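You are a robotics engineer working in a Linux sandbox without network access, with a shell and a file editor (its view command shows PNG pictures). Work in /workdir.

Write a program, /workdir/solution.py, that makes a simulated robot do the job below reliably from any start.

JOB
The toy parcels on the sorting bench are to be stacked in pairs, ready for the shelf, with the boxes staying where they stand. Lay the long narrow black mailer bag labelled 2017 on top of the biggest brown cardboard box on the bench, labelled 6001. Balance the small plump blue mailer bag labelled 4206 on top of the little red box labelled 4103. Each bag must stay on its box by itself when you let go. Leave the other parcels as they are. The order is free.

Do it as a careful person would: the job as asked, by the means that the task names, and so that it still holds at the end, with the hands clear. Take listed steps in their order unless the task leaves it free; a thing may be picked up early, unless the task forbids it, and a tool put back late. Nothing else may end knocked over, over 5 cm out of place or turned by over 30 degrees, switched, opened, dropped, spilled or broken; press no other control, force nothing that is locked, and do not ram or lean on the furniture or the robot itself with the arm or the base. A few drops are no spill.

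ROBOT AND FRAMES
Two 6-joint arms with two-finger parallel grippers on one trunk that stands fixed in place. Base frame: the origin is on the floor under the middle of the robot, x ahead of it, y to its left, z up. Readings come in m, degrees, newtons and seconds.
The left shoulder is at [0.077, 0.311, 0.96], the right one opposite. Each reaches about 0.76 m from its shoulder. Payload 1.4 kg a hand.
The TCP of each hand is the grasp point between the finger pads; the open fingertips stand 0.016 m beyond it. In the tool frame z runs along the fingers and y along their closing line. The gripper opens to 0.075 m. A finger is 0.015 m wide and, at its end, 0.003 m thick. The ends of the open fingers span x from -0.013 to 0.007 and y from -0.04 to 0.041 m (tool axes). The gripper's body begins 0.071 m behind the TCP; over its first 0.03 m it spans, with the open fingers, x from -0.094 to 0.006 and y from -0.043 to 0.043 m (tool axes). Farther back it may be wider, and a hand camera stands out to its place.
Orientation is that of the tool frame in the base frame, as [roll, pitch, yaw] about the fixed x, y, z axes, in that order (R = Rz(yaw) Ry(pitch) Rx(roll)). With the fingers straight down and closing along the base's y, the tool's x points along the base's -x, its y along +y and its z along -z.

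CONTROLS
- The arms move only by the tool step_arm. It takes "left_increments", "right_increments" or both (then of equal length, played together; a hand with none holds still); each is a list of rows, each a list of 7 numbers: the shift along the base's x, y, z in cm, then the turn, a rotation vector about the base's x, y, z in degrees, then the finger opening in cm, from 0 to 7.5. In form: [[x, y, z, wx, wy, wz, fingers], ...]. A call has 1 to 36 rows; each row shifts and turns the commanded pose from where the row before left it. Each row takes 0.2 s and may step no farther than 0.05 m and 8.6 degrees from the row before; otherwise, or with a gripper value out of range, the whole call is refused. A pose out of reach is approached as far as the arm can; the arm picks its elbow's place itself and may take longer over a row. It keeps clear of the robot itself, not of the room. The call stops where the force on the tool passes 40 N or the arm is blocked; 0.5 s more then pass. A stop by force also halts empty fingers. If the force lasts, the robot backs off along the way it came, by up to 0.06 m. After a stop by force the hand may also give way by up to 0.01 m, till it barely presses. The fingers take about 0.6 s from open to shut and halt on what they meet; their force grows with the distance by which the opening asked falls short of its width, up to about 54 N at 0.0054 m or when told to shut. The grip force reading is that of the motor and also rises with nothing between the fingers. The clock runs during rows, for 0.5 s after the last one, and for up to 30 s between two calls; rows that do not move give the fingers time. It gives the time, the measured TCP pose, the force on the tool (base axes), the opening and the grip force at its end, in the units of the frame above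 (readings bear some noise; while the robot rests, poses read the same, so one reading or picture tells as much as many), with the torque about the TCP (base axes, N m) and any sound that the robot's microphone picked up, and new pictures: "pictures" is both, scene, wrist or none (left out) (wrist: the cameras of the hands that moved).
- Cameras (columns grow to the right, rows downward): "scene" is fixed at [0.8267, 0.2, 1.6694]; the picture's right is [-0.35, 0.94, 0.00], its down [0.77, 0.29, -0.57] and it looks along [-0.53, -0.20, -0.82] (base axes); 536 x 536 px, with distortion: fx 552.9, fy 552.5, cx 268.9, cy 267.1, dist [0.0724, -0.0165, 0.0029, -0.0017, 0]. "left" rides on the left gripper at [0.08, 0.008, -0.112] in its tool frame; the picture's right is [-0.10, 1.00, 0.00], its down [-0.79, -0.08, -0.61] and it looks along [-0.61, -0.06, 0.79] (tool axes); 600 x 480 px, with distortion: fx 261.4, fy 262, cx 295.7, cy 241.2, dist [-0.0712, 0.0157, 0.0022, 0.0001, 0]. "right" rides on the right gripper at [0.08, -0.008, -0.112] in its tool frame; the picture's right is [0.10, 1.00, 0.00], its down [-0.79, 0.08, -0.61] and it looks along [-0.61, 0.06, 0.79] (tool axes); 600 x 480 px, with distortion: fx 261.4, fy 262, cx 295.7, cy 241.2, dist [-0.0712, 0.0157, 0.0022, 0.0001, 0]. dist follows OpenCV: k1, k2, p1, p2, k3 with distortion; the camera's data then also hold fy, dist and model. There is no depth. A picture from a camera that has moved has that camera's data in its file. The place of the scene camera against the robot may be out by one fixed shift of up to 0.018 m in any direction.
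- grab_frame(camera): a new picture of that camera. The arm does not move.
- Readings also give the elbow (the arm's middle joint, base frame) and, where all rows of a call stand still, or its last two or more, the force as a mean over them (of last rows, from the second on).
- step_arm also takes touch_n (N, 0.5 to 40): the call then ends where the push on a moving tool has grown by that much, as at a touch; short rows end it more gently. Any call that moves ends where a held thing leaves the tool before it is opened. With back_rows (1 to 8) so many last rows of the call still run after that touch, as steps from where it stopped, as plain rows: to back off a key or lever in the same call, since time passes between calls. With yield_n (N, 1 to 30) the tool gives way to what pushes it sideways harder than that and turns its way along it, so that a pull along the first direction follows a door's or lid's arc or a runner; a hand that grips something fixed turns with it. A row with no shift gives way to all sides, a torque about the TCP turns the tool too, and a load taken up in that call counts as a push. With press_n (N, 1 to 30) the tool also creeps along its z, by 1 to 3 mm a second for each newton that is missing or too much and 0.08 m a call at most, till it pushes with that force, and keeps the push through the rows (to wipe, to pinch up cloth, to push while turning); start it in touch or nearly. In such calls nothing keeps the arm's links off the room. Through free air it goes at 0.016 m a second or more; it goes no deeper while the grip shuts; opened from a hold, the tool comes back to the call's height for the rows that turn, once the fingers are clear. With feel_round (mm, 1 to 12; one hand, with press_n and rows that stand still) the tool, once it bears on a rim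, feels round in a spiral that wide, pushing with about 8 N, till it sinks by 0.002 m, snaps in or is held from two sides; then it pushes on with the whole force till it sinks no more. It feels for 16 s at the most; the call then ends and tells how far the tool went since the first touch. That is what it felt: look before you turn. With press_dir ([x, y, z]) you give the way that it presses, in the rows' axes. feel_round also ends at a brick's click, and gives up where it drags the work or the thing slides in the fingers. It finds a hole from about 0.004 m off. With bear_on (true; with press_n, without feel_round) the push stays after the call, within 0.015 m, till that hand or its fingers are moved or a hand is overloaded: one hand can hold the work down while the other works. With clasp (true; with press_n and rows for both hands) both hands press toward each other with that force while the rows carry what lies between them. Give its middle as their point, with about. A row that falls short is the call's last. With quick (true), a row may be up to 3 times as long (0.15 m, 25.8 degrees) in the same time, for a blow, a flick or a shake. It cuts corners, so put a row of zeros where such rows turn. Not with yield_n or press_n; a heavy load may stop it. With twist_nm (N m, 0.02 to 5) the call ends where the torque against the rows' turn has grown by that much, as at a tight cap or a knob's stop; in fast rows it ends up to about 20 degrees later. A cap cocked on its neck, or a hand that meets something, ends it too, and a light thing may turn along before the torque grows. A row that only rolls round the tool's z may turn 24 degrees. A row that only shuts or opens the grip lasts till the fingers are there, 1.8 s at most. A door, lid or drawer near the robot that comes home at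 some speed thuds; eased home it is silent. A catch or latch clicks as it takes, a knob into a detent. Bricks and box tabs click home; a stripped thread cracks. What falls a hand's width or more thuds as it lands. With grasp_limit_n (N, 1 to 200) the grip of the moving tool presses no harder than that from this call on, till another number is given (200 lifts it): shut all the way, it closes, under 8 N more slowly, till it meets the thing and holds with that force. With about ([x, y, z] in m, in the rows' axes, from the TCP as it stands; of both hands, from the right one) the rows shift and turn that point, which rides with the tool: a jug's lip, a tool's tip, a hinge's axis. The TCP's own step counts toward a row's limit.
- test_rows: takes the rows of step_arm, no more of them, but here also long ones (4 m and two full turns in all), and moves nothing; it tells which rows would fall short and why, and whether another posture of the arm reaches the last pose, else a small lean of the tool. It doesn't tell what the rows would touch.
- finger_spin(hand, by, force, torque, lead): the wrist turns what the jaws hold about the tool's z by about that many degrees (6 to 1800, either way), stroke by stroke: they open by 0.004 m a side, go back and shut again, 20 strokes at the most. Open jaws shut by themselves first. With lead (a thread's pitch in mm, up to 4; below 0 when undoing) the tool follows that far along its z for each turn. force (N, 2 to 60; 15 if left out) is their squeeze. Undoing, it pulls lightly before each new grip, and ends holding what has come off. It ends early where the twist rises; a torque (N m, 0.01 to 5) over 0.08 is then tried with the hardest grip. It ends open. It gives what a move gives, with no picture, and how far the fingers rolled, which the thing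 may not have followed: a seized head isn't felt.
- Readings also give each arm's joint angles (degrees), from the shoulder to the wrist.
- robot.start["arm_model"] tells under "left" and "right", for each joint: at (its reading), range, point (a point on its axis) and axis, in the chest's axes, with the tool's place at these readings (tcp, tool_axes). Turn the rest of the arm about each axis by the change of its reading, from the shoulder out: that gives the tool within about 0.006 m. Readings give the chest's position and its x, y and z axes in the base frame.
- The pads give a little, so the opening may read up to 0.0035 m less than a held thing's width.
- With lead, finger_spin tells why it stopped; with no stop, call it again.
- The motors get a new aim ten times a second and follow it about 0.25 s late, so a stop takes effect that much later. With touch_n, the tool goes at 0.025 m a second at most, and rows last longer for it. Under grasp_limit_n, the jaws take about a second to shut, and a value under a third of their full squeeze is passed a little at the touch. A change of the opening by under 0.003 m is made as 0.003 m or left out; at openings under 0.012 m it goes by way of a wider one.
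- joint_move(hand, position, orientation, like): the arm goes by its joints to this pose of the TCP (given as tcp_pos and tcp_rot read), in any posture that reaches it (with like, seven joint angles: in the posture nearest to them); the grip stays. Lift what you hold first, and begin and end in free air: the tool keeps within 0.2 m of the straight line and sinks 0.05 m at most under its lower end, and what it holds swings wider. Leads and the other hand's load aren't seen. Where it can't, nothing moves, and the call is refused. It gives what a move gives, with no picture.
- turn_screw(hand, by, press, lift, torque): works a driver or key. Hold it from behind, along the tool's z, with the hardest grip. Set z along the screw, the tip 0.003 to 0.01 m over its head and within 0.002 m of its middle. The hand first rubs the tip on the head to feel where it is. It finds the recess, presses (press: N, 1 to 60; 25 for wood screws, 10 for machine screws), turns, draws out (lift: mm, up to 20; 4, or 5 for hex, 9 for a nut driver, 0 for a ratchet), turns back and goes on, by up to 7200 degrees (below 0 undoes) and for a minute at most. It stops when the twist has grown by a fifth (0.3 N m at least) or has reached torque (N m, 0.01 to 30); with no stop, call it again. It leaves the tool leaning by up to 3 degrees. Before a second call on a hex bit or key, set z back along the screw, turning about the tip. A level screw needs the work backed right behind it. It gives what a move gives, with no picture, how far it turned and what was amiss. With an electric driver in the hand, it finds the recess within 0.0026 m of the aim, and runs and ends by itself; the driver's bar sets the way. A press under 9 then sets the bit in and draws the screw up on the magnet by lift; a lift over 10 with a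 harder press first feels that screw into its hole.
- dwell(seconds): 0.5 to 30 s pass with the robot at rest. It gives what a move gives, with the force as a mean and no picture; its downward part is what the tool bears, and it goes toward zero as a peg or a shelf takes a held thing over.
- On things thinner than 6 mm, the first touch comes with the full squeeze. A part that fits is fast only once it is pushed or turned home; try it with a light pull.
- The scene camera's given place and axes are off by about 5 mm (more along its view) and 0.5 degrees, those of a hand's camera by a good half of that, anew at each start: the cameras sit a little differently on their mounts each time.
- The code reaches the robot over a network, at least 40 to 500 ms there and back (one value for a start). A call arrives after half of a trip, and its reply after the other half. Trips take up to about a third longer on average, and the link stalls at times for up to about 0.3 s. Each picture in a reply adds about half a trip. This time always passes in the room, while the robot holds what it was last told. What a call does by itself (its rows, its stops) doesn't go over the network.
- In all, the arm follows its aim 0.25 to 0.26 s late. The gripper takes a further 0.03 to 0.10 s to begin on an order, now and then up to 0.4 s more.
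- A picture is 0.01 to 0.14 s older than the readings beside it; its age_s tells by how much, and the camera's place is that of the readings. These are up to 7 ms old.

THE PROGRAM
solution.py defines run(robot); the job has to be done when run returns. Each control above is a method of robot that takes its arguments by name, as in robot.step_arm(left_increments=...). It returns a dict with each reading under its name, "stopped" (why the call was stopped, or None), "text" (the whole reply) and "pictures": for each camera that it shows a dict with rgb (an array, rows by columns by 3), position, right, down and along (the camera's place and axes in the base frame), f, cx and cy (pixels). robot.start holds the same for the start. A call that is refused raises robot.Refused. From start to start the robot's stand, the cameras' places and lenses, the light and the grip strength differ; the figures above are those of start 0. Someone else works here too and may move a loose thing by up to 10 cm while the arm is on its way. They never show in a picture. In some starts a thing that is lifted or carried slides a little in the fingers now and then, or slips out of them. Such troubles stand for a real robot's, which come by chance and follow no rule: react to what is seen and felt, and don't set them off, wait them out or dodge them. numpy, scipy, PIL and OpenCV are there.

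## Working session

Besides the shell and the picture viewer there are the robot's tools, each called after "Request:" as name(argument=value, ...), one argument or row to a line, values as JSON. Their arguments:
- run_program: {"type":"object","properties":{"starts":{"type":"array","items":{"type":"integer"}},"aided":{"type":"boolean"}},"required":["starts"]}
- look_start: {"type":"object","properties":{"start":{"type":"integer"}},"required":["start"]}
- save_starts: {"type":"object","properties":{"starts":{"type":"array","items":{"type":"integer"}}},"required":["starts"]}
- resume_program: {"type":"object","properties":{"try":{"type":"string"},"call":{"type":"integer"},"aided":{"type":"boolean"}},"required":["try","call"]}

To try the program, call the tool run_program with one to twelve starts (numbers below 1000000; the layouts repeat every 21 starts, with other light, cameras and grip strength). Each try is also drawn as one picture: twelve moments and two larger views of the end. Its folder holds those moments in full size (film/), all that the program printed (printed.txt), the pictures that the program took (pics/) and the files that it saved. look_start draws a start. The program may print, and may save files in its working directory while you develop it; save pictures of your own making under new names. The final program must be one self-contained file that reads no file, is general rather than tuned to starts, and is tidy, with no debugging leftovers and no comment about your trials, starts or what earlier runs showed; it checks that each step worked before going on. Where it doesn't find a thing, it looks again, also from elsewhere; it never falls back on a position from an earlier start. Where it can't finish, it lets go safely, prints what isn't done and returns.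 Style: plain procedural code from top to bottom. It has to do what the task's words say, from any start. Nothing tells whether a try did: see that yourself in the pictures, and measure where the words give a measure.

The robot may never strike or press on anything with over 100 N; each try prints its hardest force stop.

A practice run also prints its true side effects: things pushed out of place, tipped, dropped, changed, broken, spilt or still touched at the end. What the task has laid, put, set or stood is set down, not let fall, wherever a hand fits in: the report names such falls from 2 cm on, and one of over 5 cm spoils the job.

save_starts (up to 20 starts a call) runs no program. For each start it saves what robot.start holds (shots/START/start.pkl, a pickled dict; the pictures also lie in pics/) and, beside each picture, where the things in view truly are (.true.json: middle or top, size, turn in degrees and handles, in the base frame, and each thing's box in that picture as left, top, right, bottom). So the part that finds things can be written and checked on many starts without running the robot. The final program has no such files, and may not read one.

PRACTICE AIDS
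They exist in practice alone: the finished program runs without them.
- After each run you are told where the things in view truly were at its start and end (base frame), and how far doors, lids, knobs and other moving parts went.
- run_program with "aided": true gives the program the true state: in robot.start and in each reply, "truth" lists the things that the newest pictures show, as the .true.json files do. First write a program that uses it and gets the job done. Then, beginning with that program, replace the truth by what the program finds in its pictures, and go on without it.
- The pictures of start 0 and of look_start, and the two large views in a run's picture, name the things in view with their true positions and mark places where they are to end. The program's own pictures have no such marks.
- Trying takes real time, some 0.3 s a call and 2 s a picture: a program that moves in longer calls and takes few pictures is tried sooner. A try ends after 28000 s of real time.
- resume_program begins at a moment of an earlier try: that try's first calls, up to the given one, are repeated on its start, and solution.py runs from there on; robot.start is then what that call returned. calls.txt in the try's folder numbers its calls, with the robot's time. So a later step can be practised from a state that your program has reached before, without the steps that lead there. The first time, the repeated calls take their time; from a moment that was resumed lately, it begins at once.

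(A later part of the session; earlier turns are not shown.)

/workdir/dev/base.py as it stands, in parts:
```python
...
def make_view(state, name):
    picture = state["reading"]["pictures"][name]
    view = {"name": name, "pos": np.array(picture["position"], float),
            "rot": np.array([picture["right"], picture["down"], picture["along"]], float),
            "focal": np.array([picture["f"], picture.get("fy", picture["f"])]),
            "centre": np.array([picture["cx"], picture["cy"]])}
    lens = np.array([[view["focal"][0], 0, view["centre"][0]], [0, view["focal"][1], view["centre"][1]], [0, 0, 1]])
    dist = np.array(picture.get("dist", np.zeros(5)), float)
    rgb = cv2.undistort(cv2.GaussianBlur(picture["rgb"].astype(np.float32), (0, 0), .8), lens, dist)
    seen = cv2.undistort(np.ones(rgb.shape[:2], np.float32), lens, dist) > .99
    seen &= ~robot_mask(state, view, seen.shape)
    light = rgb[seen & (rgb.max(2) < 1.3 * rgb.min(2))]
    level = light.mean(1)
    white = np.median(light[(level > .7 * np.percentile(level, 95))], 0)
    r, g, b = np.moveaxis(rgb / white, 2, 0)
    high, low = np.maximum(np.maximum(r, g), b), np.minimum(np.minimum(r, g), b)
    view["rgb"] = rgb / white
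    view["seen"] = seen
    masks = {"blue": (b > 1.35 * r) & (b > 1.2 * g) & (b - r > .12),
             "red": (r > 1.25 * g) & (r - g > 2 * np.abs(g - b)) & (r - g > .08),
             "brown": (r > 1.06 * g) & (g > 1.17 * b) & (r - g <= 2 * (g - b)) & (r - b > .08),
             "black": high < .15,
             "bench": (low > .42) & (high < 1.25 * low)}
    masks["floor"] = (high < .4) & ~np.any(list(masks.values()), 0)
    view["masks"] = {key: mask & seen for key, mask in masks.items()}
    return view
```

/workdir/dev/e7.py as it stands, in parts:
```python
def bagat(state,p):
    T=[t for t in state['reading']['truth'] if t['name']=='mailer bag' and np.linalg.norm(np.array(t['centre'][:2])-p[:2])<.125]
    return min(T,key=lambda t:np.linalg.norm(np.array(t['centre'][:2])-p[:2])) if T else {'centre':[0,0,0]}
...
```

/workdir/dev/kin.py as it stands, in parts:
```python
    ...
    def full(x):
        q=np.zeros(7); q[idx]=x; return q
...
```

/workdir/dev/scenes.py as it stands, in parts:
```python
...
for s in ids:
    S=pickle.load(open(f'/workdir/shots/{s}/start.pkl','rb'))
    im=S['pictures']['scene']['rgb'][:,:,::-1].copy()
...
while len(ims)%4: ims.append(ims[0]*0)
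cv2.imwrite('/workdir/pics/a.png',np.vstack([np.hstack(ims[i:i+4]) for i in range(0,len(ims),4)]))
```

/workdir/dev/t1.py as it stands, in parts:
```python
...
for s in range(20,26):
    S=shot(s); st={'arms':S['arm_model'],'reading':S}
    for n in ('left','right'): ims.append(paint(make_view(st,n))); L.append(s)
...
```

```bash
cd /workdir/dev; cat > p1_see.py <<'E'
"""Stack two mailer bags on their boxes: the blue one on the red box, the black one on the big brown box."""
import itertools

import cv2
import numpy as np
from scipy.optimize import least_squares
from scipy.spatial.transform import Rotation

UP = np.array([0.0, 0.0, 1.0])
HANDS = ("left", "right")
BENCH_Z = .78
BOX_OF = {"blue": "red", "black": "brown"}
TITLE = {"blue": "blue bag 4206", "black": "black bag 2017", "red": "red box 4103", "brown": "brown box 6001"}

# Each parcel is the convex hull of level rectangles: (height, length, width) in m.
SHAPE = {
    "blue": ((0, .06, .045), (.017, .118, .084), (.068, .08, .04), (.077, .035, .023)),
    "black": ((0, .19, .07), (.009, .223, .105), (.033, .16, .08)),
    "red": ((0, .088, .078), (.042, .088, .078)),
    "brown": ((0, .179, .148), (.095, .179, .148)),
}
HEIGHT = {name: layers[-1][0] for name, layers in SHAPE.items()}
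FOOTPRINT = {name: np.max(layers, 0)[1:] for name, layers in SHAPE.items()}
OUTLINE_ERROR = {"blue": .003, "black": .006, "red": .0015, "brown": .0015}

# The part of the bench that is searched.
CELL = .005
GRID = np.stack(np.meshgrid(np.arange(.2, .75, CELL), np.arange(-.6, .6, CELL), indexing="ij"), -1)
YAWS = np.radians(np.arange(0, 180, 15))


# ---------------------------------------------------------------- geometry

def turn(vector):
    return cv2.Rodrigues(np.asarray(vector, float))[0]


def turn_of(matrix):
    return Rotation.from_matrix(matrix).as_rotvec()


def tool_pose(state, hand):
    reading = state["reading"]
    return (np.array(reading[hand + "_tcp_pos"], float),
            Rotation.from_euler("xyz", reading[hand + "_tcp_rot"], degrees=True).as_matrix())


def arm_chain(state, hand, angles):
    """Joint places, joint axes and tool pose of an arm at the given joint angles."""
    model = state["arms"][hand]
    rot = np.array(state["reading"]["chest axes"], float).T
    shift = np.array(state["reading"]["chest position"], float)
    points, axes = [], []
    for at, point, axis, angle in zip(model["at"], model["point"], model["axis"], angles):
        points.append(rot @ point + shift)
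        axes.append(rot @ axis)
        step = turn(np.multiply(axis, np.radians(angle - at)))
        shift = shift + rot @ (point - step @ point)
        rot = rot @ step
    return np.array(points), np.array(axes), rot @ model["tcp"] + shift, rot @ np.array(model["tool_axes"]).T


def block(xs, ys, zs):
    return np.array(list(itertools.product(xs, ys, zs)), float)


def hand_parts(opening):
    """Convex parts of a hand in its tool frame: both fingers, their slides, the body and, last, the camera."""
    gap = opening / 2
    finger = np.r_[block((-.013, .007), (gap, gap + .003), (.016,)), block((-.035, .004), (gap, gap + .028), (-.06,))]
    return [finger, finger * [1, -1, 1],
            block((-.04, .004), (-gap - .028, gap + .028), (-.06, -.072)),
            block((-.095, .008), (-.045, .045), (-.066, -.17)),
            block((0, .1), (-.02, .02), (-.095, -.13))]


def corners(name, pose):
    """Vertices of a parcel at pose = (x, y, height of its foot, yaw)."""
    local = np.array([(a * length / 2, b * width / 2, z) for z, length, width in SHAPE[name]
                      for a in (-1, 1) for b in (-1, 1)])
    return local @ turn(UP * pose[3]).T + pose[:3]


def beyond(name, pose, points):
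    """How far points lie outside a parcel's footprint, seen from above (below 0: inside)."""
    local = (points[..., :2] - pose[:2]) @ turn(UP * pose[3])[:2, :2]
    return np.max(np.abs(local) - FOOTPRINT[name] / 2, axis=-1)


# ---------------------------------------------------------------- pictures

def project(view, points):
    local = (points - view["pos"]) @ view["rot"].T
    return local[..., :2] / np.maximum(local[..., 2:], .01) * view["focal"] + view["centre"]


def cast(view, points, level):
    """Where the camera's rays through points meet a level plane."""
    rays = points - view["pos"]
    return (view["pos"] + rays * (level - view["pos"][2]) / np.minimum(rays[:, 2:], -.03))[:, :2]


def hull_of(pixels):
    return pixels[cv2.convexHull(pixels.astype(np.float32), returnPoints=False)[:, 0]]


def hull_mask(shape, pixels):
    mask = np.zeros(shape, np.uint8)
    cv2.fillConvexPoly(mask, hull_of(np.clip(pixels, -9000, 9000)).round().astype(np.int32), 1)
    return mask


def grow(mask, radius):
    return cv2.dilate(mask, cv2.getStructuringElement(cv2.MORPH_ELLIPSE, (2 * radius + 1, 2 * radius + 1)))


def corrected(view, fix):
    """The view with its camera shifted by fix[:3] and turned by fix[3:]."""
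    swing = turn(fix[3:])
    return {**view, "pos": view["pivot"] + swing @ (view["pos"] - view["pivot"]) + fix[:3],
            "rot": view["rot"] @ swing.T}


def robot_mask(state, view, shape):
    """Pixels that the robot's arms and hands may cover."""
    parts = []
    for hand in HANDS:
        tcp, axes = tool_pose(state, hand)
        own = [tcp + part @ axes.T for part in hand_parts(state["reading"][hand + "_opening"])]
        if view["name"] == hand:
            parts += own[:-1]
        elif view["name"] == "scene":
            joints = arm_chain(state, hand, state["reading"][hand + "_joint angles"])[0]
            ball = np.r_[.046 * np.eye(3), -.046 * np.eye(3), block(*[(-.027, .027)] * 3)]
            parts += own + [np.r_[a + ball, b + ball] for a, b in zip(joints[2:], joints[3:])]
    seen_from = corrected(view, state["fix"]["scene"]) if view["name"] == "scene" else view
    return grow(np.max([hull_mask(shape, project(seen_from, part)) for part in parts], 0), 5) > 0


def colour_masks(rgb, seen):
    """Sort pixels by colour, taking the bench as white. Labels and glints inside a parcel count as the parcel."""
    grey = rgb[seen & (rgb.max(2) <= 1.3 * rgb.min(2))]
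    level = grey.mean(1)
    white = np.median(grey[level >= .7 * np.percentile(level, 95)], 0)
    r, g, b = np.moveaxis(rgb / np.maximum(white, 1), 2, 0)
    high, low = np.maximum(np.maximum(r, g), b), np.minimum(np.minimum(r, g), b)
    masks = {"blue": (b > 1.35 * r) & (b > 1.2 * g) & (b - r > .12),
             "red": (r > 1.25 * g) & (r - g > 2 * np.abs(g - b)) & (r - g > .08),
             "brown": (r > 1.06 * g) & (g > 1.17 * b) & (r - g <= 2 * (g - b)) & (r - b > .08),
             "black": high < .15}
    for name, mask in masks.items():
        mask = (mask & seen).astype(np.uint8)
        cv2.drawContours(mask, cv2.findContours(mask, cv2.RETR_EXTERNAL, cv2.CHAIN_APPROX_SIMPLE)[0], -1, 1, -1)
        masks[name] = (mask > 0) & seen
    rest = seen & ~np.any(list(masks.values()), 0)
    return {**masks, "bench": rest & (low > .42) & (high < 1.25 * low), "floor": rest & (high < .4)}


def make_view(state, name):
    """An undistorted, colour-sorted picture. A hand's camera errs by a turn about the TCP."""
    picture = state["reading"]["pictures"][name]
    fx, fy, cx, cy = picture["f"], picture.get("fy", picture["f"]), picture["cx"], picture["cy"]
    view = {"name": name, "pos": np.array(picture["position"], float), "focal": np.array([fx, fy]),
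            "rot": np.array([picture["right"], picture["down"], picture["along"]], float), "centre": np.array([cx, cy])}
    view["pivot"] = tool_pose(state, name)[0] if name in HANDS else view["pos"]
    lens, dist = np.array([[fx, 0, cx], [0, fy, cy], [0, 0, 1]]), np.array(picture.get("dist", np.zeros(5)), float)
    rgb = cv2.undistort(cv2.GaussianBlur(picture["rgb"].astype(np.float32), (0, 0), .8), lens, dist)
    covered = cv2.undistort(np.ones(rgb.shape[:2], np.float32), lens, dist) > .99
    view["seen"] = covered & ~robot_mask(state, view, covered.shape)
    view["masks"] = colour_masks(rgb, view["seen"])
    return view


# ---------------------------------------------------------------- finding parcels

def match_maps(state, view, name, foot, near):
    """How well a parcel standing at height foot fits the picture, for each yaw and each cell of the grid."""
    level = foot + HEIGHT[name] / 2
    pixels = project(view, np.dstack([GRID, np.full(GRID.shape[:2], level)])).astype(np.float32)
    usable = np.ones(GRID.shape[:2], np.float32)
    if view["name"] in HANDS:
        usable *= np.linalg.norm(GRID - view["pivot"][:2], axis=2) < .36
    own, bench, floor = (usable * cv2.remap(view["masks"][key].astype(np.float32), pixels, None, cv2.INTER_LINEAR)
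                         for key in (name, "bench", "floor"))
    for box in BOX_OF.values():
        if name in BOX_OF and box in state["things"] and level < BENCH_Z + HEIGHT[box]:
            above = np.maximum(corners(box, state["things"][box]), [-9, -9, level])
            own *= 1 - hull_mask(own.shape, (cast(view, above, level) - GRID[0, 0])[:, ::-1] / CELL)
    against = 1.5 * own + (floor if name == "black" and foot == BENCH_Z else 0)
    maps = []
    for yaw in YAWS:
        shadow = cast(view, corners(name, np.r_[near[:2], foot, yaw]), level) - near[:2]
        inside = hull_mask((81, 81), shadow[:, ::-1] / CELL + 40)
        ring = grow(inside, 6) - grow(inside, 2)
        maps.append(sum(cv2.filter2D(image, -1, part / max(part.sum(), 1), borderType=cv2.BORDER_CONSTANT)
                        for image, part in ((own - .4 * bench, inside), (-against, ring))))
    return np.array(maps)


def search(state, views, name):
    """Rough pose of a parcel (None if it is not seen), and whether that is a new place."""
    known = state["things"].get(name)
    near = GRID.mean((0, 1)) if known is None else known
    maps = np.array([match_maps(state, view, name, BENCH_Z, near) for view in views])
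    foot = np.full(GRID.shape[:2], BENCH_Z)
    box = BOX_OF.get(name)
    if box in state["things"]:
        place, top = state["things"][box], BENCH_Z + HEIGHT[box]
        on_top = beyond(box, place, GRID) < .005
        foot[on_top] = top
        maps = np.where(on_top, [match_maps(state, view, name, top, place) for view in views], maps)
    total = sum(.8 * np.array([grow(layer, 3) for layer in found]) + .2 * found for found in maps)
    if name in state["home"]:
        total[:, np.linalg.norm(GRID - state["home"][name], axis=2) > .16] = -1
    k, i, j = np.unravel_index(total.argmax(), total.shape)
    state["score"][name] = [total.max()]
    if known is not None:
        cell = np.unravel_index(np.linalg.norm(GRID - known[:2], axis=2).argmin(), foot.shape)
        still = total[round(known[3] / YAWS[1]) % len(YAWS)][cell]
        state["score"][name].append(still)
        if still > max(total.max(), .1) - .2:
            return known, False
    return (np.r_[GRID[i, j], foot[i, j], YAWS[k]] if total.max() > .2 else None), True


def outside_by(hull, pixels):
    """Signed distance of pixels from a convex polygon, and the normals of the nearest sides."""
    sides = np.roll(hull, -1, 0) - hull
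    normals = sides[:, ::-1] * [1, -1] / np.maximum(np.linalg.norm(sides, axis=1, keepdims=True), 1e-9)
    distance = pixels @ normals.T - (hull * normals).sum(1)
    return distance.max(1), normals[distance.argmax(1)]


def hidden_mask(view, name, things):
    """Pixels where a parcel may go on behind the robot, another parcel or the picture's edge."""
    hidden = ~view["seen"] | view["masks"][name]
    pose = things[name]
    for other, place in things.items():
        if abs(place[2] - pose[2]) > .025 and np.linalg.norm(place[:2] - pose[:2]) < FOOTPRINT[other][0]:
            in_front = place[2] > pose[2]
        else:
            in_front = np.linalg.norm(place[:2] - view["pos"][:2]) < np.linalg.norm(pose[:2] - view["pos"][:2])
        if in_front:
            cover = hull_mask(hidden.shape, project(view, corners(other, place)))
            hidden |= grow(cover | view["masks"][other], 2) > 0
    return hidden


def outline(view, name, things, margin):
    """Pixels on a parcel's free outline within margin of where it is expected, and the share of it that they cover."""
    pose, shape = things[name], view["seen"].shape
    depth = (pose[:3] + UP * HEIGHT[name] / 2 - view["pos"]) @ view["rot"][2]
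    if depth < .05 or (view["name"] in HANDS and np.linalg.norm(pose[:2] - view["pivot"][:2]) > .33):
        return [], 0
    per_metre = view["focal"][0] / depth
    expected = hull_of(project(view, corners(name, pose)))
    area = hull_mask(shape, expected)
    around = cv2.distanceTransform(1 - area, cv2.DIST_L2, 3) < margin * per_metre
    count, labels, stats, _ = cv2.connectedComponentsWithStats((view["masks"][name] & around).astype(np.uint8))
    within = np.bincount(labels[area > 0], minlength=count)
    own = ((within > .4 * stats[:, cv2.CC_STAT_AREA]) & (within > 12))[labels] & (labels > 0)
    if own.sum() < 40:
        return [], 0
    edge = np.concatenate(cv2.findContours(own.astype(np.uint8), cv2.RETR_EXTERNAL, cv2.CHAIN_APPROX_NONE)[0])[:, 0]
    distance, normals = outside_by(hull_of(edge), edge)
    good = distance > -max(1.5, OUTLINE_ERROR[name] * per_metre)
    hidden = np.pad(hidden_mask(view, name, things), 6, constant_values=True)
    for step in (3, 5):
        u, v = (edge + step * normals + 6).round().astype(int).T
        good &= ~hidden[v, u]
    points = (edge + .5 * normals)[good]
    return points[::len(points) // 60 + 1], min(len(points) / cv2.arcLength(expected.astype(np.float32), True), 1)


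def fit(state, views, things, priors, margin):
    """Adjust the parcels' poses and the cameras' errors together, until the models meet the outlines."""
    names = list(things)
    fixes = [state["fix"][view["name"]] for view in views]
    marks = []
    for (v, view), (n, name) in itertools.product(enumerate(views), enumerate(names)):
        points, share = outline(corrected(view, fixes[v]), name, things, margin)
        if len(points) > 8:
            scale = np.linalg.norm(things[name][:3] - view["pos"]) / view["focal"][0] / OUTLINE_ERROR[name]
            marks.append((v, n, points, scale, np.sqrt(20 * share / len(points))))
    cameras = [(np.zeros(6), [.0005] * 3 + [.07] * 3) if view["name"] in HANDS else state["scene prior"]
               for view in views]
    mean, sigma = (np.concatenate(column) for column in zip(*[priors[name] for name in names], *cameras))
    start, split = np.concatenate([things[name] for name in names] + fixes), 4 * len(names)
    boxes = [n for n, name in enumerate(names) if name not in BOX_OF]

    def errors(step):
        x = start + sigma * step
        poses = x[:split].reshape(-1, 4)
        aimed = [corrected(view, fix) for view, fix in zip(views, x[split:].reshape(-1, 6))]
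        out = [(x - mean) / sigma, np.diff(poses[boxes, 2]) / .001]
        for v, n, points, scale, weight in marks:
            off = scale * outside_by(hull_of(project(aimed[v], corners(names[n], poses[n]))), points)[0]
            out.append(weight * off / (1 + off ** 2) ** np.where(off < 0, .4, .25))
        return np.concatenate(out)

    best = start + sigma * least_squares(errors, np.zeros(len(start)), max_nfev=15, ftol=1e-3).x
    state["fix"].update(zip([view["name"] for view in views], best[split:].reshape(-1, 6)))
    state["marks"] = [(v, names[n], p) for v, n, p, _, _ in marks]
    return dict(zip(names, best[:split].reshape(-1, 4)))


def look(state, held=None):
    """Update all parcels' poses from the newest pictures. A held bag is sought only where it is expected."""
    views = [make_view(state, name) for name in state["reading"]["pictures"]]
    aimed = [corrected(view, state["fix"][view["name"]]) for view in views]
    priors, state["score"] = {}, {}
    for name in ("brown", "red", "blue", "black"):
        pose, new = (state["things"][name], False) if name == held else search(state, aimed, name)
        if pose is None:
            state["things"].pop(name, None)
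            continue
        state["things"][name] = pose
        slack = .025 if new else .01
        priors[name] = pose.copy(), [slack, slack, .007, 12 * slack]
        if name != held:
            box = BOX_OF.get(name)
            priors[name][0][2] = BENCH_Z + (HEIGHT[box] if box and pose[2] > BENCH_Z + HEIGHT[box] / 2 else 0)
        if name not in BOX_OF:
            state["home"].setdefault(name, pose[:2])
    for margin in (.035, .02) if priors else ():
        state["things"] = fit(state, views, state["things"], priors, margin)
    if len(views) > 1 and held is None:
        state["scene prior"] = state["fix"]["scene"], [.006] * 3 + [.007] * 3
    state["views"] = views
E
cat > show.py <<'E'
import pickle,json,cv2,numpy as np,sys
sys.path.insert(0,'/workdir/dev')
import p1_see as P
COL={'blue':(255,80,0),'red':(0,0,255),'brown':(0,170,255),'black':(0,255,0),'bench':(255,255,255),'floor':(90,60,60)}
def plain(st,v):
    p=st['reading']['pictures'][v['name']]
    K=np.array([[p['f'],0,p['cx']],[0,p['fy'],p['cy']],[0,0,1]])
    return np.ascontiguousarray((255*(cv2.undistort(p['rgb'],K,p['dist'])[:,:,::-1]/255.)**.75).astype(np.uint8))
def paint(st,v):
    o=plain(st,v)
    for k,m in v['masks'].items(): o[m]=COL[k]
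    o[~v['seen']]=(o[~v['seen']]*[1,.5,1]).astype(np.uint8)
    return o
def sheet(ims,cols,sc,labels=None,out='/workdir/pics/a.png'):
    T=[]
    for i,im in enumerate(ims):
        if im.shape[1]==600: im=im[::-1,::-1]
        k=480*sc/im.shape[0]
        im=cv2.resize(im,None,fx=k,fy=k,interpolation=cv2.INTER_AREA)
        W=int(600*sc) if any(j.shape[1]==600 for j in ims) else int(480*sc)
        t=np.zeros((int(480*sc),W,3),np.uint8); im=im[:t.shape[0],:W]; t[:im.shape[0],:im.shape[1]]=im
        if labels: cv2.putText(t,str(labels[i]),(4,14),0,.5,(0,255,255),1)
        T.append(t)
    while len(T)%cols: T.append(T[0]*0)
    cv2.imwrite(out,np.vstack([np.hstack(T[i:i+cols]) for i in range(0,len(T),cols)]))
def shot(s): return pickle.load(open(f'/workdir/shots/{s}/start.pkl','rb'))
def rec(s,run='005'): return pickle.load(open(f'/workdir/runs/{run}_start{s}/rec.pkl','rb'))
def overlay(st):
    out=[]
    for v,view in enumerate(st['views']):
        im=plain(st,view); c=P.corrected(view,st['fix'][view['name']])
        for n,p in st['things'].items():
            cv2.polylines(im,[np.clip(P.hull_of(P.project(c,P.corners(n,p))),-5000,5000).round().astype(np.int32)],True,(255,0,255),1)
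        for vv,n,Q in st['marks']:
            if vv==v:
                for p in Q: cv2.circle(im,tuple(p.round().astype(int).tolist()),1,(0,255,0),-1)
        out.append(im)
    return out
def new_state(S): return {'arms':S['arm_model'],'reading':S,'things':{},'home':{},'fix':{n:np.zeros(6) for n in('scene','left','right')},'scene prior':(np.zeros(6),[.012]*3+[.01]*3)}
LAY={'black':(0.416,0.276),'brown':(0.42,0.08),'red':(0.40,-0.11),'blue':(0.41,-0.27)}
def true_xy(s):
    T=json.load(open(f'/workdir/shots/{s}/pics/000_scene.true.json'))['things']
    b=[t for t in T if abs(t['size'][2]-.095)<.001][0]['centre']
    return {n:np.array(p)+np.array(b[:2])-LAY['brown'] for n,p in LAY.items()}
def truth_of(r,prev):
    out=dict(prev)
    for t in r['truth']:
        c=np.array(t['centre'])
        if t['name']=='mailer bag':
            if 'size' in t: n={.05:'black',.081:'blue'}.get(t['size'][2])
            else:
                k=np.array(t['corners']); n='black' if np.linalg.norm(k[0]-k[2])>.19 else 'blue'
        else: n={.095:'brown',.042:'red'}.get(t['size'][2]) if 'size' in t else None
        if n: out[n]=np.r_[c[:2],t['foot_top_z'][0] if 'size' in t else c[2]-{'blue':.034,'black':.016}[n]]
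    return out
def line(st,T):
    np.set_printoptions(precision=0,suppress=True,linewidth=200)
    o=[]
    for n in ('brown','red','blue','black'):
        p=st['things'].get(n); sc='/'.join(f'{x:.2f}' for x in st['score'].get(n,[]))
        o.append(f"{n} {sc} "+('MISSING' if p is None else f"{((p[:3]-T[n])*1000).round().astype(int).tolist()} {(np.degrees(p[3])+45)%90-45:.0f}".replace(', ',',')))
    return ' | '.join(o)
E
cat > t2.py <<'E'
from show import *
import time
ims=[];L=[]
for s in range(0,40):
    S=shot(s); st=new_state(S); t=time.time(); P.look(st); T={n:np.r_[p,.78] for n,p in true_xy(s).items()}
    print(s,f'{time.time()-t:.1f}s',line(st,T))
E
cat > t3.py <<'E'
from show import *
import time,sys
ims=[];L=[]
for s in map(int,sys.argv[2:]):
    S=shot(s); st=new_state(S); P.look(st); T={n:np.r_[p,.78] for n,p in true_xy(s).items()}
    for i,r in enumerate(rec(s)):
        st['reading']=r; T=truth_of(r,T); h=r['hand']; held=None
        p,R=P.tool_pose(st,h)
        if r[h+'_opening']<.07:
            held='blue' if h=='right' else 'black'
            if r[h+'_finger_force']<1: continue
            st['things'][held]=np.r_[p[:2],p[2]-{'blue':.042,'black':.03}[held],np.arctan2(-R[0,1],R[1,1])]
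        elif i in (2,6,11,15): continue
        t=time.time(); P.look(st,held)
        print(s,i,h[0],line(st,T),np.degrees(st['fix'][h][3:]),('HELD true off %s'%((T[held]-p)*1000)) if held else '')
        if str(i) in sys.argv[1].split(','): ims+=overlay(st); L+=[f'{s}-{i}']*2
sheet(ims,4,.8,L)
E
python3 t2.py > /tmp/t2.txt & python3 t3.py 3,5,12,14 0 1 ; wait; cat /tmp/t2.txt
```

```text
0 0 r brown 0.96/0.95 [-6,6,2] 0 | red 1.20/1.14 [-3,7,2] 5 | blue 1.70/1.67 [-10,4,1] -2 | black 0.74/0.73 [-4,11,-2] 2 [-1.  5. -1.] 
0 1 r brown 0.96/0.96 [-2,1,5] 1 | red 1.02/0.93 [4,-4,5] 0 | blue 1.30/1.30 [-5,-2,1] -1 | black 0.75/0.74 [-2,7,-2] 2 [-4.  2. -0.] 
0 3 r brown 0.97/0.96 [1,2,0] 1 | red 0.47/0.44 [7,-3,0] 1 | blue  [-4,2,0] -1 | black 0.74/0.73 [1,8,-2] 2 [-0.  1.  1.] HELD true off [ -1.   1. -42.]
0 4 r brown 0.96/0.96 [1,5,0] 0 | red 0.43/0.42 [7,-1,0] -0 | blue  [-5,4,-1] -1 | black 0.75/0.73 [2,10,-2] 2 [-1.  1.  1.] HELD true off [  1.  -1. -41.]
0 5 r brown 0.99/0.99 [0,7,1] 0 | red 0.43/0.41 [6,1,1] 1 | blue  [-6,5,-1] -2 | black 0.74/0.73 [2,12,-2] 2 [-2. -1. -0.] HELD true off [  3.  -3. -42.]
0 7 r brown 1.24/1.24 [-1,5,0] -0 | red 0.23/0.20 [5,0,0] -1 | blue 1.31/1.30 [-4,3,1] -2 | black 0.75/0.74 [1,11,-2] 2 [-3. -0.  2.] 
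0 8 r brown 0.99/0.99 [0,4,-1] 0 | red 0.43/0.43 [6,9,-1] 0 | blue 1.52/1.51 [-1,3,3] -3 | black 0.75/0.74 [2,9,-2] 2 [-1.  0.  2.] 
0 9 l brown 1.26/1.26 [2,-3,-3] 0 | red 0.22/0.21 [8,3,-3] 1 | blue 0.81/0.81 [0,-4,1] -2 | black 1.23/1.23 [3,4,-1] 1 [ 0. -3. -0.] 
0 10 l brown 1.27/1.27 [2,-2,0] 0 | red 0.24/0.21 [8,3,0] 0 | blue 0.82/0.82 [-1,-5,1] -2 | black 0.76/0.76 [3,4,0] 2 [-0. -3.  0.] 
0 12 l brown 1.33/1.33 [1,-2,0] 0 | red 0.24/0.23 [7,3,0] 0 | blue 0.82/0.82 [-2,-5,1] -2 | black  [1,-1,-2] -4 [ 0. -2.  1.] HELD true off [ -2.  -5. -23.]
0 13 l brown 0.67/0.67 [0,-1,2] 1 | red 0.26/0.25 [6,5,2] 1 | blue 0.86/0.86 [-2,-3,-1] -4 | black  [5,2,4] -7 [-1. -3. -0.] HELD true off [ -6.  -3. -27.]
0 14 l brown 0.40/0.40 [-2,2,0] 1 | red 0.37/0.36 [4,6,0] 0 | blue 1.17/1.17 [-2,-1,0] -7 | black  [4,0,4] 1 [-1. -5. -0.] HELD true off [ -8.  -4. -26.]
0 16 l brown 0.37/0.37 [-4,0,-1] 0 | red 0.24/0.23 [2,6,-1] 0 | blue 1.20/1.20 [-5,-5,-4] -7 | black 0.67/0.33 [-1,2,2] 25 [-1. -1. -0.] 
0 17 l brown 0.47/0.47 [-2,0,1] 0 | red 0.24/0.23 [4,6,1] 1 | blue 0.82/0.82 [-6,-5,-1] -4 | black 0.60/0.60 [-4,3,0] 25 [0. 0. 0.] 
1 0 r brown 0.61/0.61 [5,3,0] -0 | red 1.67/1.67 [4,6,0] 0 | blue 1.42/1.42 [3,5,-3] -0 | black 0.86/0.86 [7,7,-1] 1 [3. 0. 3.] 
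1 1 r brown 0.52/0.52 [4,5,1] -1 | red 1.36/1.36 [3,8,1] 0 | blue 1.14/1.14 [1,6,-3] -0 | black 0.86/0.86 [6,9,-1] 1 [3. 1. 2.] 
1 3 r brown 0.53/0.53 [5,3,2] -0 | red 0.83/0.83 [4,6,2] -0 | blue  [-2,3,-4] 1 | black 0.86/0.86 [7,7,0] 1 [ 1. -0.  0.] HELD true off [ -0.   2. -41.]
1 4 r brown 0.55/0.55 [6,3,0] -0 | red 0.47/0.47 [5,6,0] -1 | blue  [0,4,-3] -1 | black 0.86/0.86 [8,7,0] 1 [0. 0. 1.] HELD true off [ -1.   1. -42.]
1 5 r brown 0.95/0.95 [6,4,-1] -1 | red 0.37/0.37 [4,7,-1] -2 | blue  [-1,6,-2] -2 | black 0.86/0.86 [8,9,-1] 1 [1. 1. 0.] HELD true off [ -0.  -1. -43.]
1 7 r brown 1.15/1.15 [5,3,1] -1 | red 0.14/0.14 [4,6,1] -2 | blue 0.99/0.98 [0,4,-2] -2 | black 0.86/0.86 [8,7,0] 1 [0. 1. 2.] 
1 8 r brown 0.56/0.55 [5,3,0] -0 | red 0.19/0.19 [3,5,0] -0 | blue 0.63/0.62 [3,5,-1] -2 | black 0.86/0.86 [7,7,-1] 1 [0. 0. 0.] 
1 9 l brown 0.67/0.67 [7,-5,-3] -1 | red 0.19/0.19 [6,4,-3] -1 | blue 0.61/0.61 [4,0,2] -1 | black 1.29/1.28 [9,1,-1] 1 [ 1. -1. -1.] 
1 10 l brown 0.58/0.58 [6,-3,-1] -1 | red 0.18/0.18 [5,3,-1] -0 | blue 0.61/0.61 [4,-2,0] -1 | black 1.14/1.11 [8,1,0] 1 [-0. -1. -0.] 
1 12 l brown 0.28/0.27 [4,-1,1] -1 | red 0.18/0.18 [4,2,1] 0 | blue 0.61/0.61 [3,-2,0] -2 | black  [-7,-1,7] 3 [ 0. -2. -1.] HELD true off [ 15.  -5. -28.]
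1 13 l brown 0.32/0.32 [2,-2,0] -0 | red 0.00/-0.00 [4,2,0] 0 | blue 0.12/0.11 [1,-4,0] -2 | black  [-9,1,6] 3 [-0. -1. -1.] HELD true off [ 16.  -6. -28.]
1 14 l brown 0.58/0.57 [-1,-5,0] -1 | red 0.13/0.12 [4,2,0] 0 | blue 0.27/0.21 [-3,-5,-3] -2 | black  [-12,1,7] 4 [ 1. -3. -1.] HELD true off [ 17.  -5. -30.]
1 16 l brown 0.44/0.40 [6,-3,-2] -1 | red 0.37/0.35 [5,-5,-2] 1 | blue 0.91/0.90 [3,-2,2] -1 | black 1.28/-0.27 [8,2,1] 10 [ 1. -0. -1.] 
1 17 l brown 0.21/0.20 [6,-4,-1] -0 | red 0.18/0.18 [5,-5,-1] 0 | blue 0.61/0.61 [4,-1,0] -2 | black 0.89/0.83 [6,2,0] 9 [0. 0. 0.] 
0 2.6s brown 1.16 [-9,8,-2] 0 | red 1.22 [-8,9,-3] 7 | blue 1.38 [-10,9,5] -1 | black 1.05 [-4,13,0] 2
1 2.3s brown 0.70 [4,1,0] -0 | red 1.59 [3,2,-1] -0 | blue 0.81 [2,2,-1] -1 | black 0.97 [7,7,0] 1
2 1.6s brown 1.35 [-1,-2,-1] 1 | red 1.08 [0,-3,-1] 0 | blue 1.44 [-1,-4,0] -0 | black 1.07 [0,2,-2] 2
3 1.7s brown 1.15 [-5,7,0] 0 | red 1.14 [-6,5,0] -0 | blue 1.17 [-7,5,5] -0 | black 1.06 [-4,7,2] 0
4 1.6s brown 1.19 [4,-1,4] -1 | red 1.15 [4,-3,4] -1 | blue 1.03 [3,-11,3] 0 | black 0.91 [9,2,0] 0
5 2.0s brown 1.31 [-7,1,-1] -0 | red 0.85 [-6,0,-1] -0 | blue 1.06 [-4,-2,3] 1 | black 0.94 [-3,3,0] 0
6 1.7s brown 2.11 [-5,-2,-2] 1 | red 1.49 [-3,-4,-2] 1 | blue 1.58 [-4,-1,4] 1 | black 1.37 [-2,-1,-2] 1
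7 1.8s brown 1.09 [-6,6,-1] 0 | red 1.17 [-4,6,-1] -0 | blue 0.74 [-4,6,0] -0 | black 0.76 [-3,6,1] -0
8 1.6s brown 1.26 [-1,2,2] 0 | red 1.49 [-3,2,1] -1 | blue 0.91 [-4,2,2] -1 | black 0.70 [5,10,3] 0
9 1.8s brown 1.88 [0,0,2] -0 | red 1.64 [-5,5,2] -1 | blue 1.44 [-4,-7,-3] -1 | black 1.12 [3,4,0] 1
10 1.4s brown 0.90 [2,2,-4] -0 | red 1.46 [1,2,-4] 0 | blue 0.78 [0,2,-4] -2 | black 1.00 [0,8,1] 1
11 1.5s brown 1.35 [0,-2,-3] 0 | red 1.00 [0,-3,-3] -0 | blue 1.25 [-2,-2,-1] -1 | black 1.05 [6,-4,0] -1
12 1.4s brown 1.07 [-4,3,-2] 0 | red 1.45 [-4,2,-1] 1 | blue 0.81 [-5,4,1] -2 | black 0.82 [-4,7,-1] 1
13 1.4s brown 1.27 [-6,4,2] -0 | red 1.19 [-7,3,2] -1 | blue 0.85 [-8,3,2] -1 | black 0.74 [0,3,4] -0
14 1.3s brown 1.13 [5,-4,1] -0 | red 1.39 [4,-4,2] -0 | blue 0.73 [3,-6,5] 0 | black 0.41 [-55,-154,94] -16
15 1.3s brown 1.20 [-1,5,0] -0 | red 1.55 [0,6,0] 0 | blue 0.76 [-1,7,-1] -0 | black 0.93 [2,11,0] 2
16 1.8s brown 1.39 [-2,4,2] 1 | red 1.66 [-2,6,2] -0 | blue 1.22 [-1,4,0] -0 | black 0.78 [-1,11,1] 1
17 1.3s brown 0.91 [-6,4,-2] -1 | red 1.12 [-7,4,-2] -1 | blue 0.88 [-7,4,5] -1 | black 0.89 [1,2,0] -2
18 1.3s brown 1.31 [-2,3,-2] 1 | red 1.41 [1,2,-2] 1 | blue 1.05 [3,4,-4] 1 | black 0.34 [7,-16,-1] -9
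19 1.4s brown 1.33 [0,8,-2] -0 | red 1.20 [0,8,-2] -1 | blue 0.97 [-2,7,-1] -0 | black 0.94 [4,11,0] -0
20 1.3s brown 1.28 [-5,3,4] -0 | red 0.79 [-5,6,3] 6 | blue 0.96 [-4,4,4] -1 | black 0.78 [-1,7,2] 1
21 1.4s brown 1.57 [-3,-1,0] -0 | red 1.62 [-4,-5,-1] -3 | blue 1.24 [-8,-2,4] -1 | black 0.59 [1,-5,1] -3
22 1.3s brown 1.09 [5,-2,1] -1 | red 1.26 [3,-2,1] -1 | blue 1.01 [0,-3,1] -1 | black 0.88 [9,2,-1] -0
23 1.2s brown 0.95 [-8,0,0] 0 | red 1.05 [-7,-1,0] 0 | blue 1.10 [-7,-1,2] -0 | black 0.99 [-5,1,0] -1
24 1.3s brown 1.20 [-10,2,-3] 0 | red 1.16 [-8,7,-3] -0 | blue 1.11 [-8,3,3] -0 | black 0.91 [-6,-4,1] 1
25 1.4s brown 1.02 [4,3,1] 0 | red 1.46 [3,3,2] 0 | blue 0.83 [2,4,3] -0 | black 0.69 [6,3,0] -1
26 1.2s brown 1.26 [3,6,1] 0 | red 1.62 [4,5,1] 0 | blue 1.11 [5,4,-1] 0 | black 1.27 [4,10,-1] 1
27 1.3s brown 2.07 [-3,-5,0] 1 | red 1.41 [0,-6,0] -0 | blue 1.36 [2,-8,3] 1 | black 0.91 [1,-8,3] 0
28 1.2s brown 1.15 [4,16,1] -1 | red 1.16 [2,16,1] -1 | blue 0.89 [-2,15,-2] -2 | black 0.68 [12,15,2] 0
29 1.2s brown 1.26 [-2,2,0] -0 | red 1.56 [-3,2,0] -0 | blue 0.74 [-3,2,-1] -0 | black 1.07 [1,7,0] 1
30 1.2s brown 1.34 [-7,8,2] -0 | red 1.22 [-8,8,2] -1 | blue 1.32 [-9,9,5] -1 | black 0.95 [-2,7,3] 2
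31 1.3s brown 1.14 [-2,-1,-1] -0 | red 0.79 [-2,-1,-1] 0 | blue 1.00 [-4,-2,0] -0 | black 0.90 [1,2,-1] 0
32 1.1s brown 1.42 [-8,1,-1] 0 | red 1.06 [-7,0,-1] 0 | blue 1.37 [-8,0,0] -0 | black 0.98 [-4,2,1] 1
33 1.2s brown 1.27 [0,4,-2] 1 | red 1.28 [1,4,-2] 1 | blue 1.25 [2,3,-1] 1 | black 0.93 [3,9,0] 1
34 1.3s brown 0.91 [0,5,1] -0 | red 1.21 [-1,5,0] -1 | blue 1.27 [-4,4,2] -1 | black 0.93 [6,8,1] -0
35 1.3s brown 1.13 [9,-1,-2] -0 | red 0.88 [7,-2,-3] -0 | blue 0.64 [5,-5,-5] -2 | black 0.69 [13,8,0] 0
36 1.4s brown 1.21 [-7,-3,3] -0 | red 1.56 [-7,1,3] 7 | blue 0.76 [-7,-3,1] -0 | black 1.14 [-7,0,1] 2
37 1.3s brown 1.32 [0,1,1] 0 | red 1.26 [-2,2,1] -0 | blue 0.98 [-3,0,-1] -1 | black 0.97 [2,8,1] 1
38 1.3s brown 1.32 [-6,5,0] -0 | red 1.25 [-6,6,0] -1 | blue 1.37 [-8,5,1] -1 | black 1.12 [-1,10,2] 1
39 1.3s brown 1.34 [1,-1,-1] 0 | red 1.06 [0,-2,-1] 0 | blue 1.10 [-2,-2,0] -0 | black 0.56 [5,-8,-1] -8
```

```bash
cd /workdir/dev; cat > t4.py <<'E'
from show import *
ims=[]
S=shot(0); st=new_state(S); P.look(st)
for r in rec(0)[:2]:
    st['reading']=r; P.look(st); ims+=[overlay(st)[1],paint(st,st['views'][1])]
S=shot(14); st=new_state(S); P.look(st); ims+=overlay(st)
S=shot(18); st=new_state(S); P.look(st); ims+=overlay(st)[:1]+[paint(st,st['views'][0])]
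sheet(ims,3,1)
E
python3 t4.py
```

```text
(no output)
```

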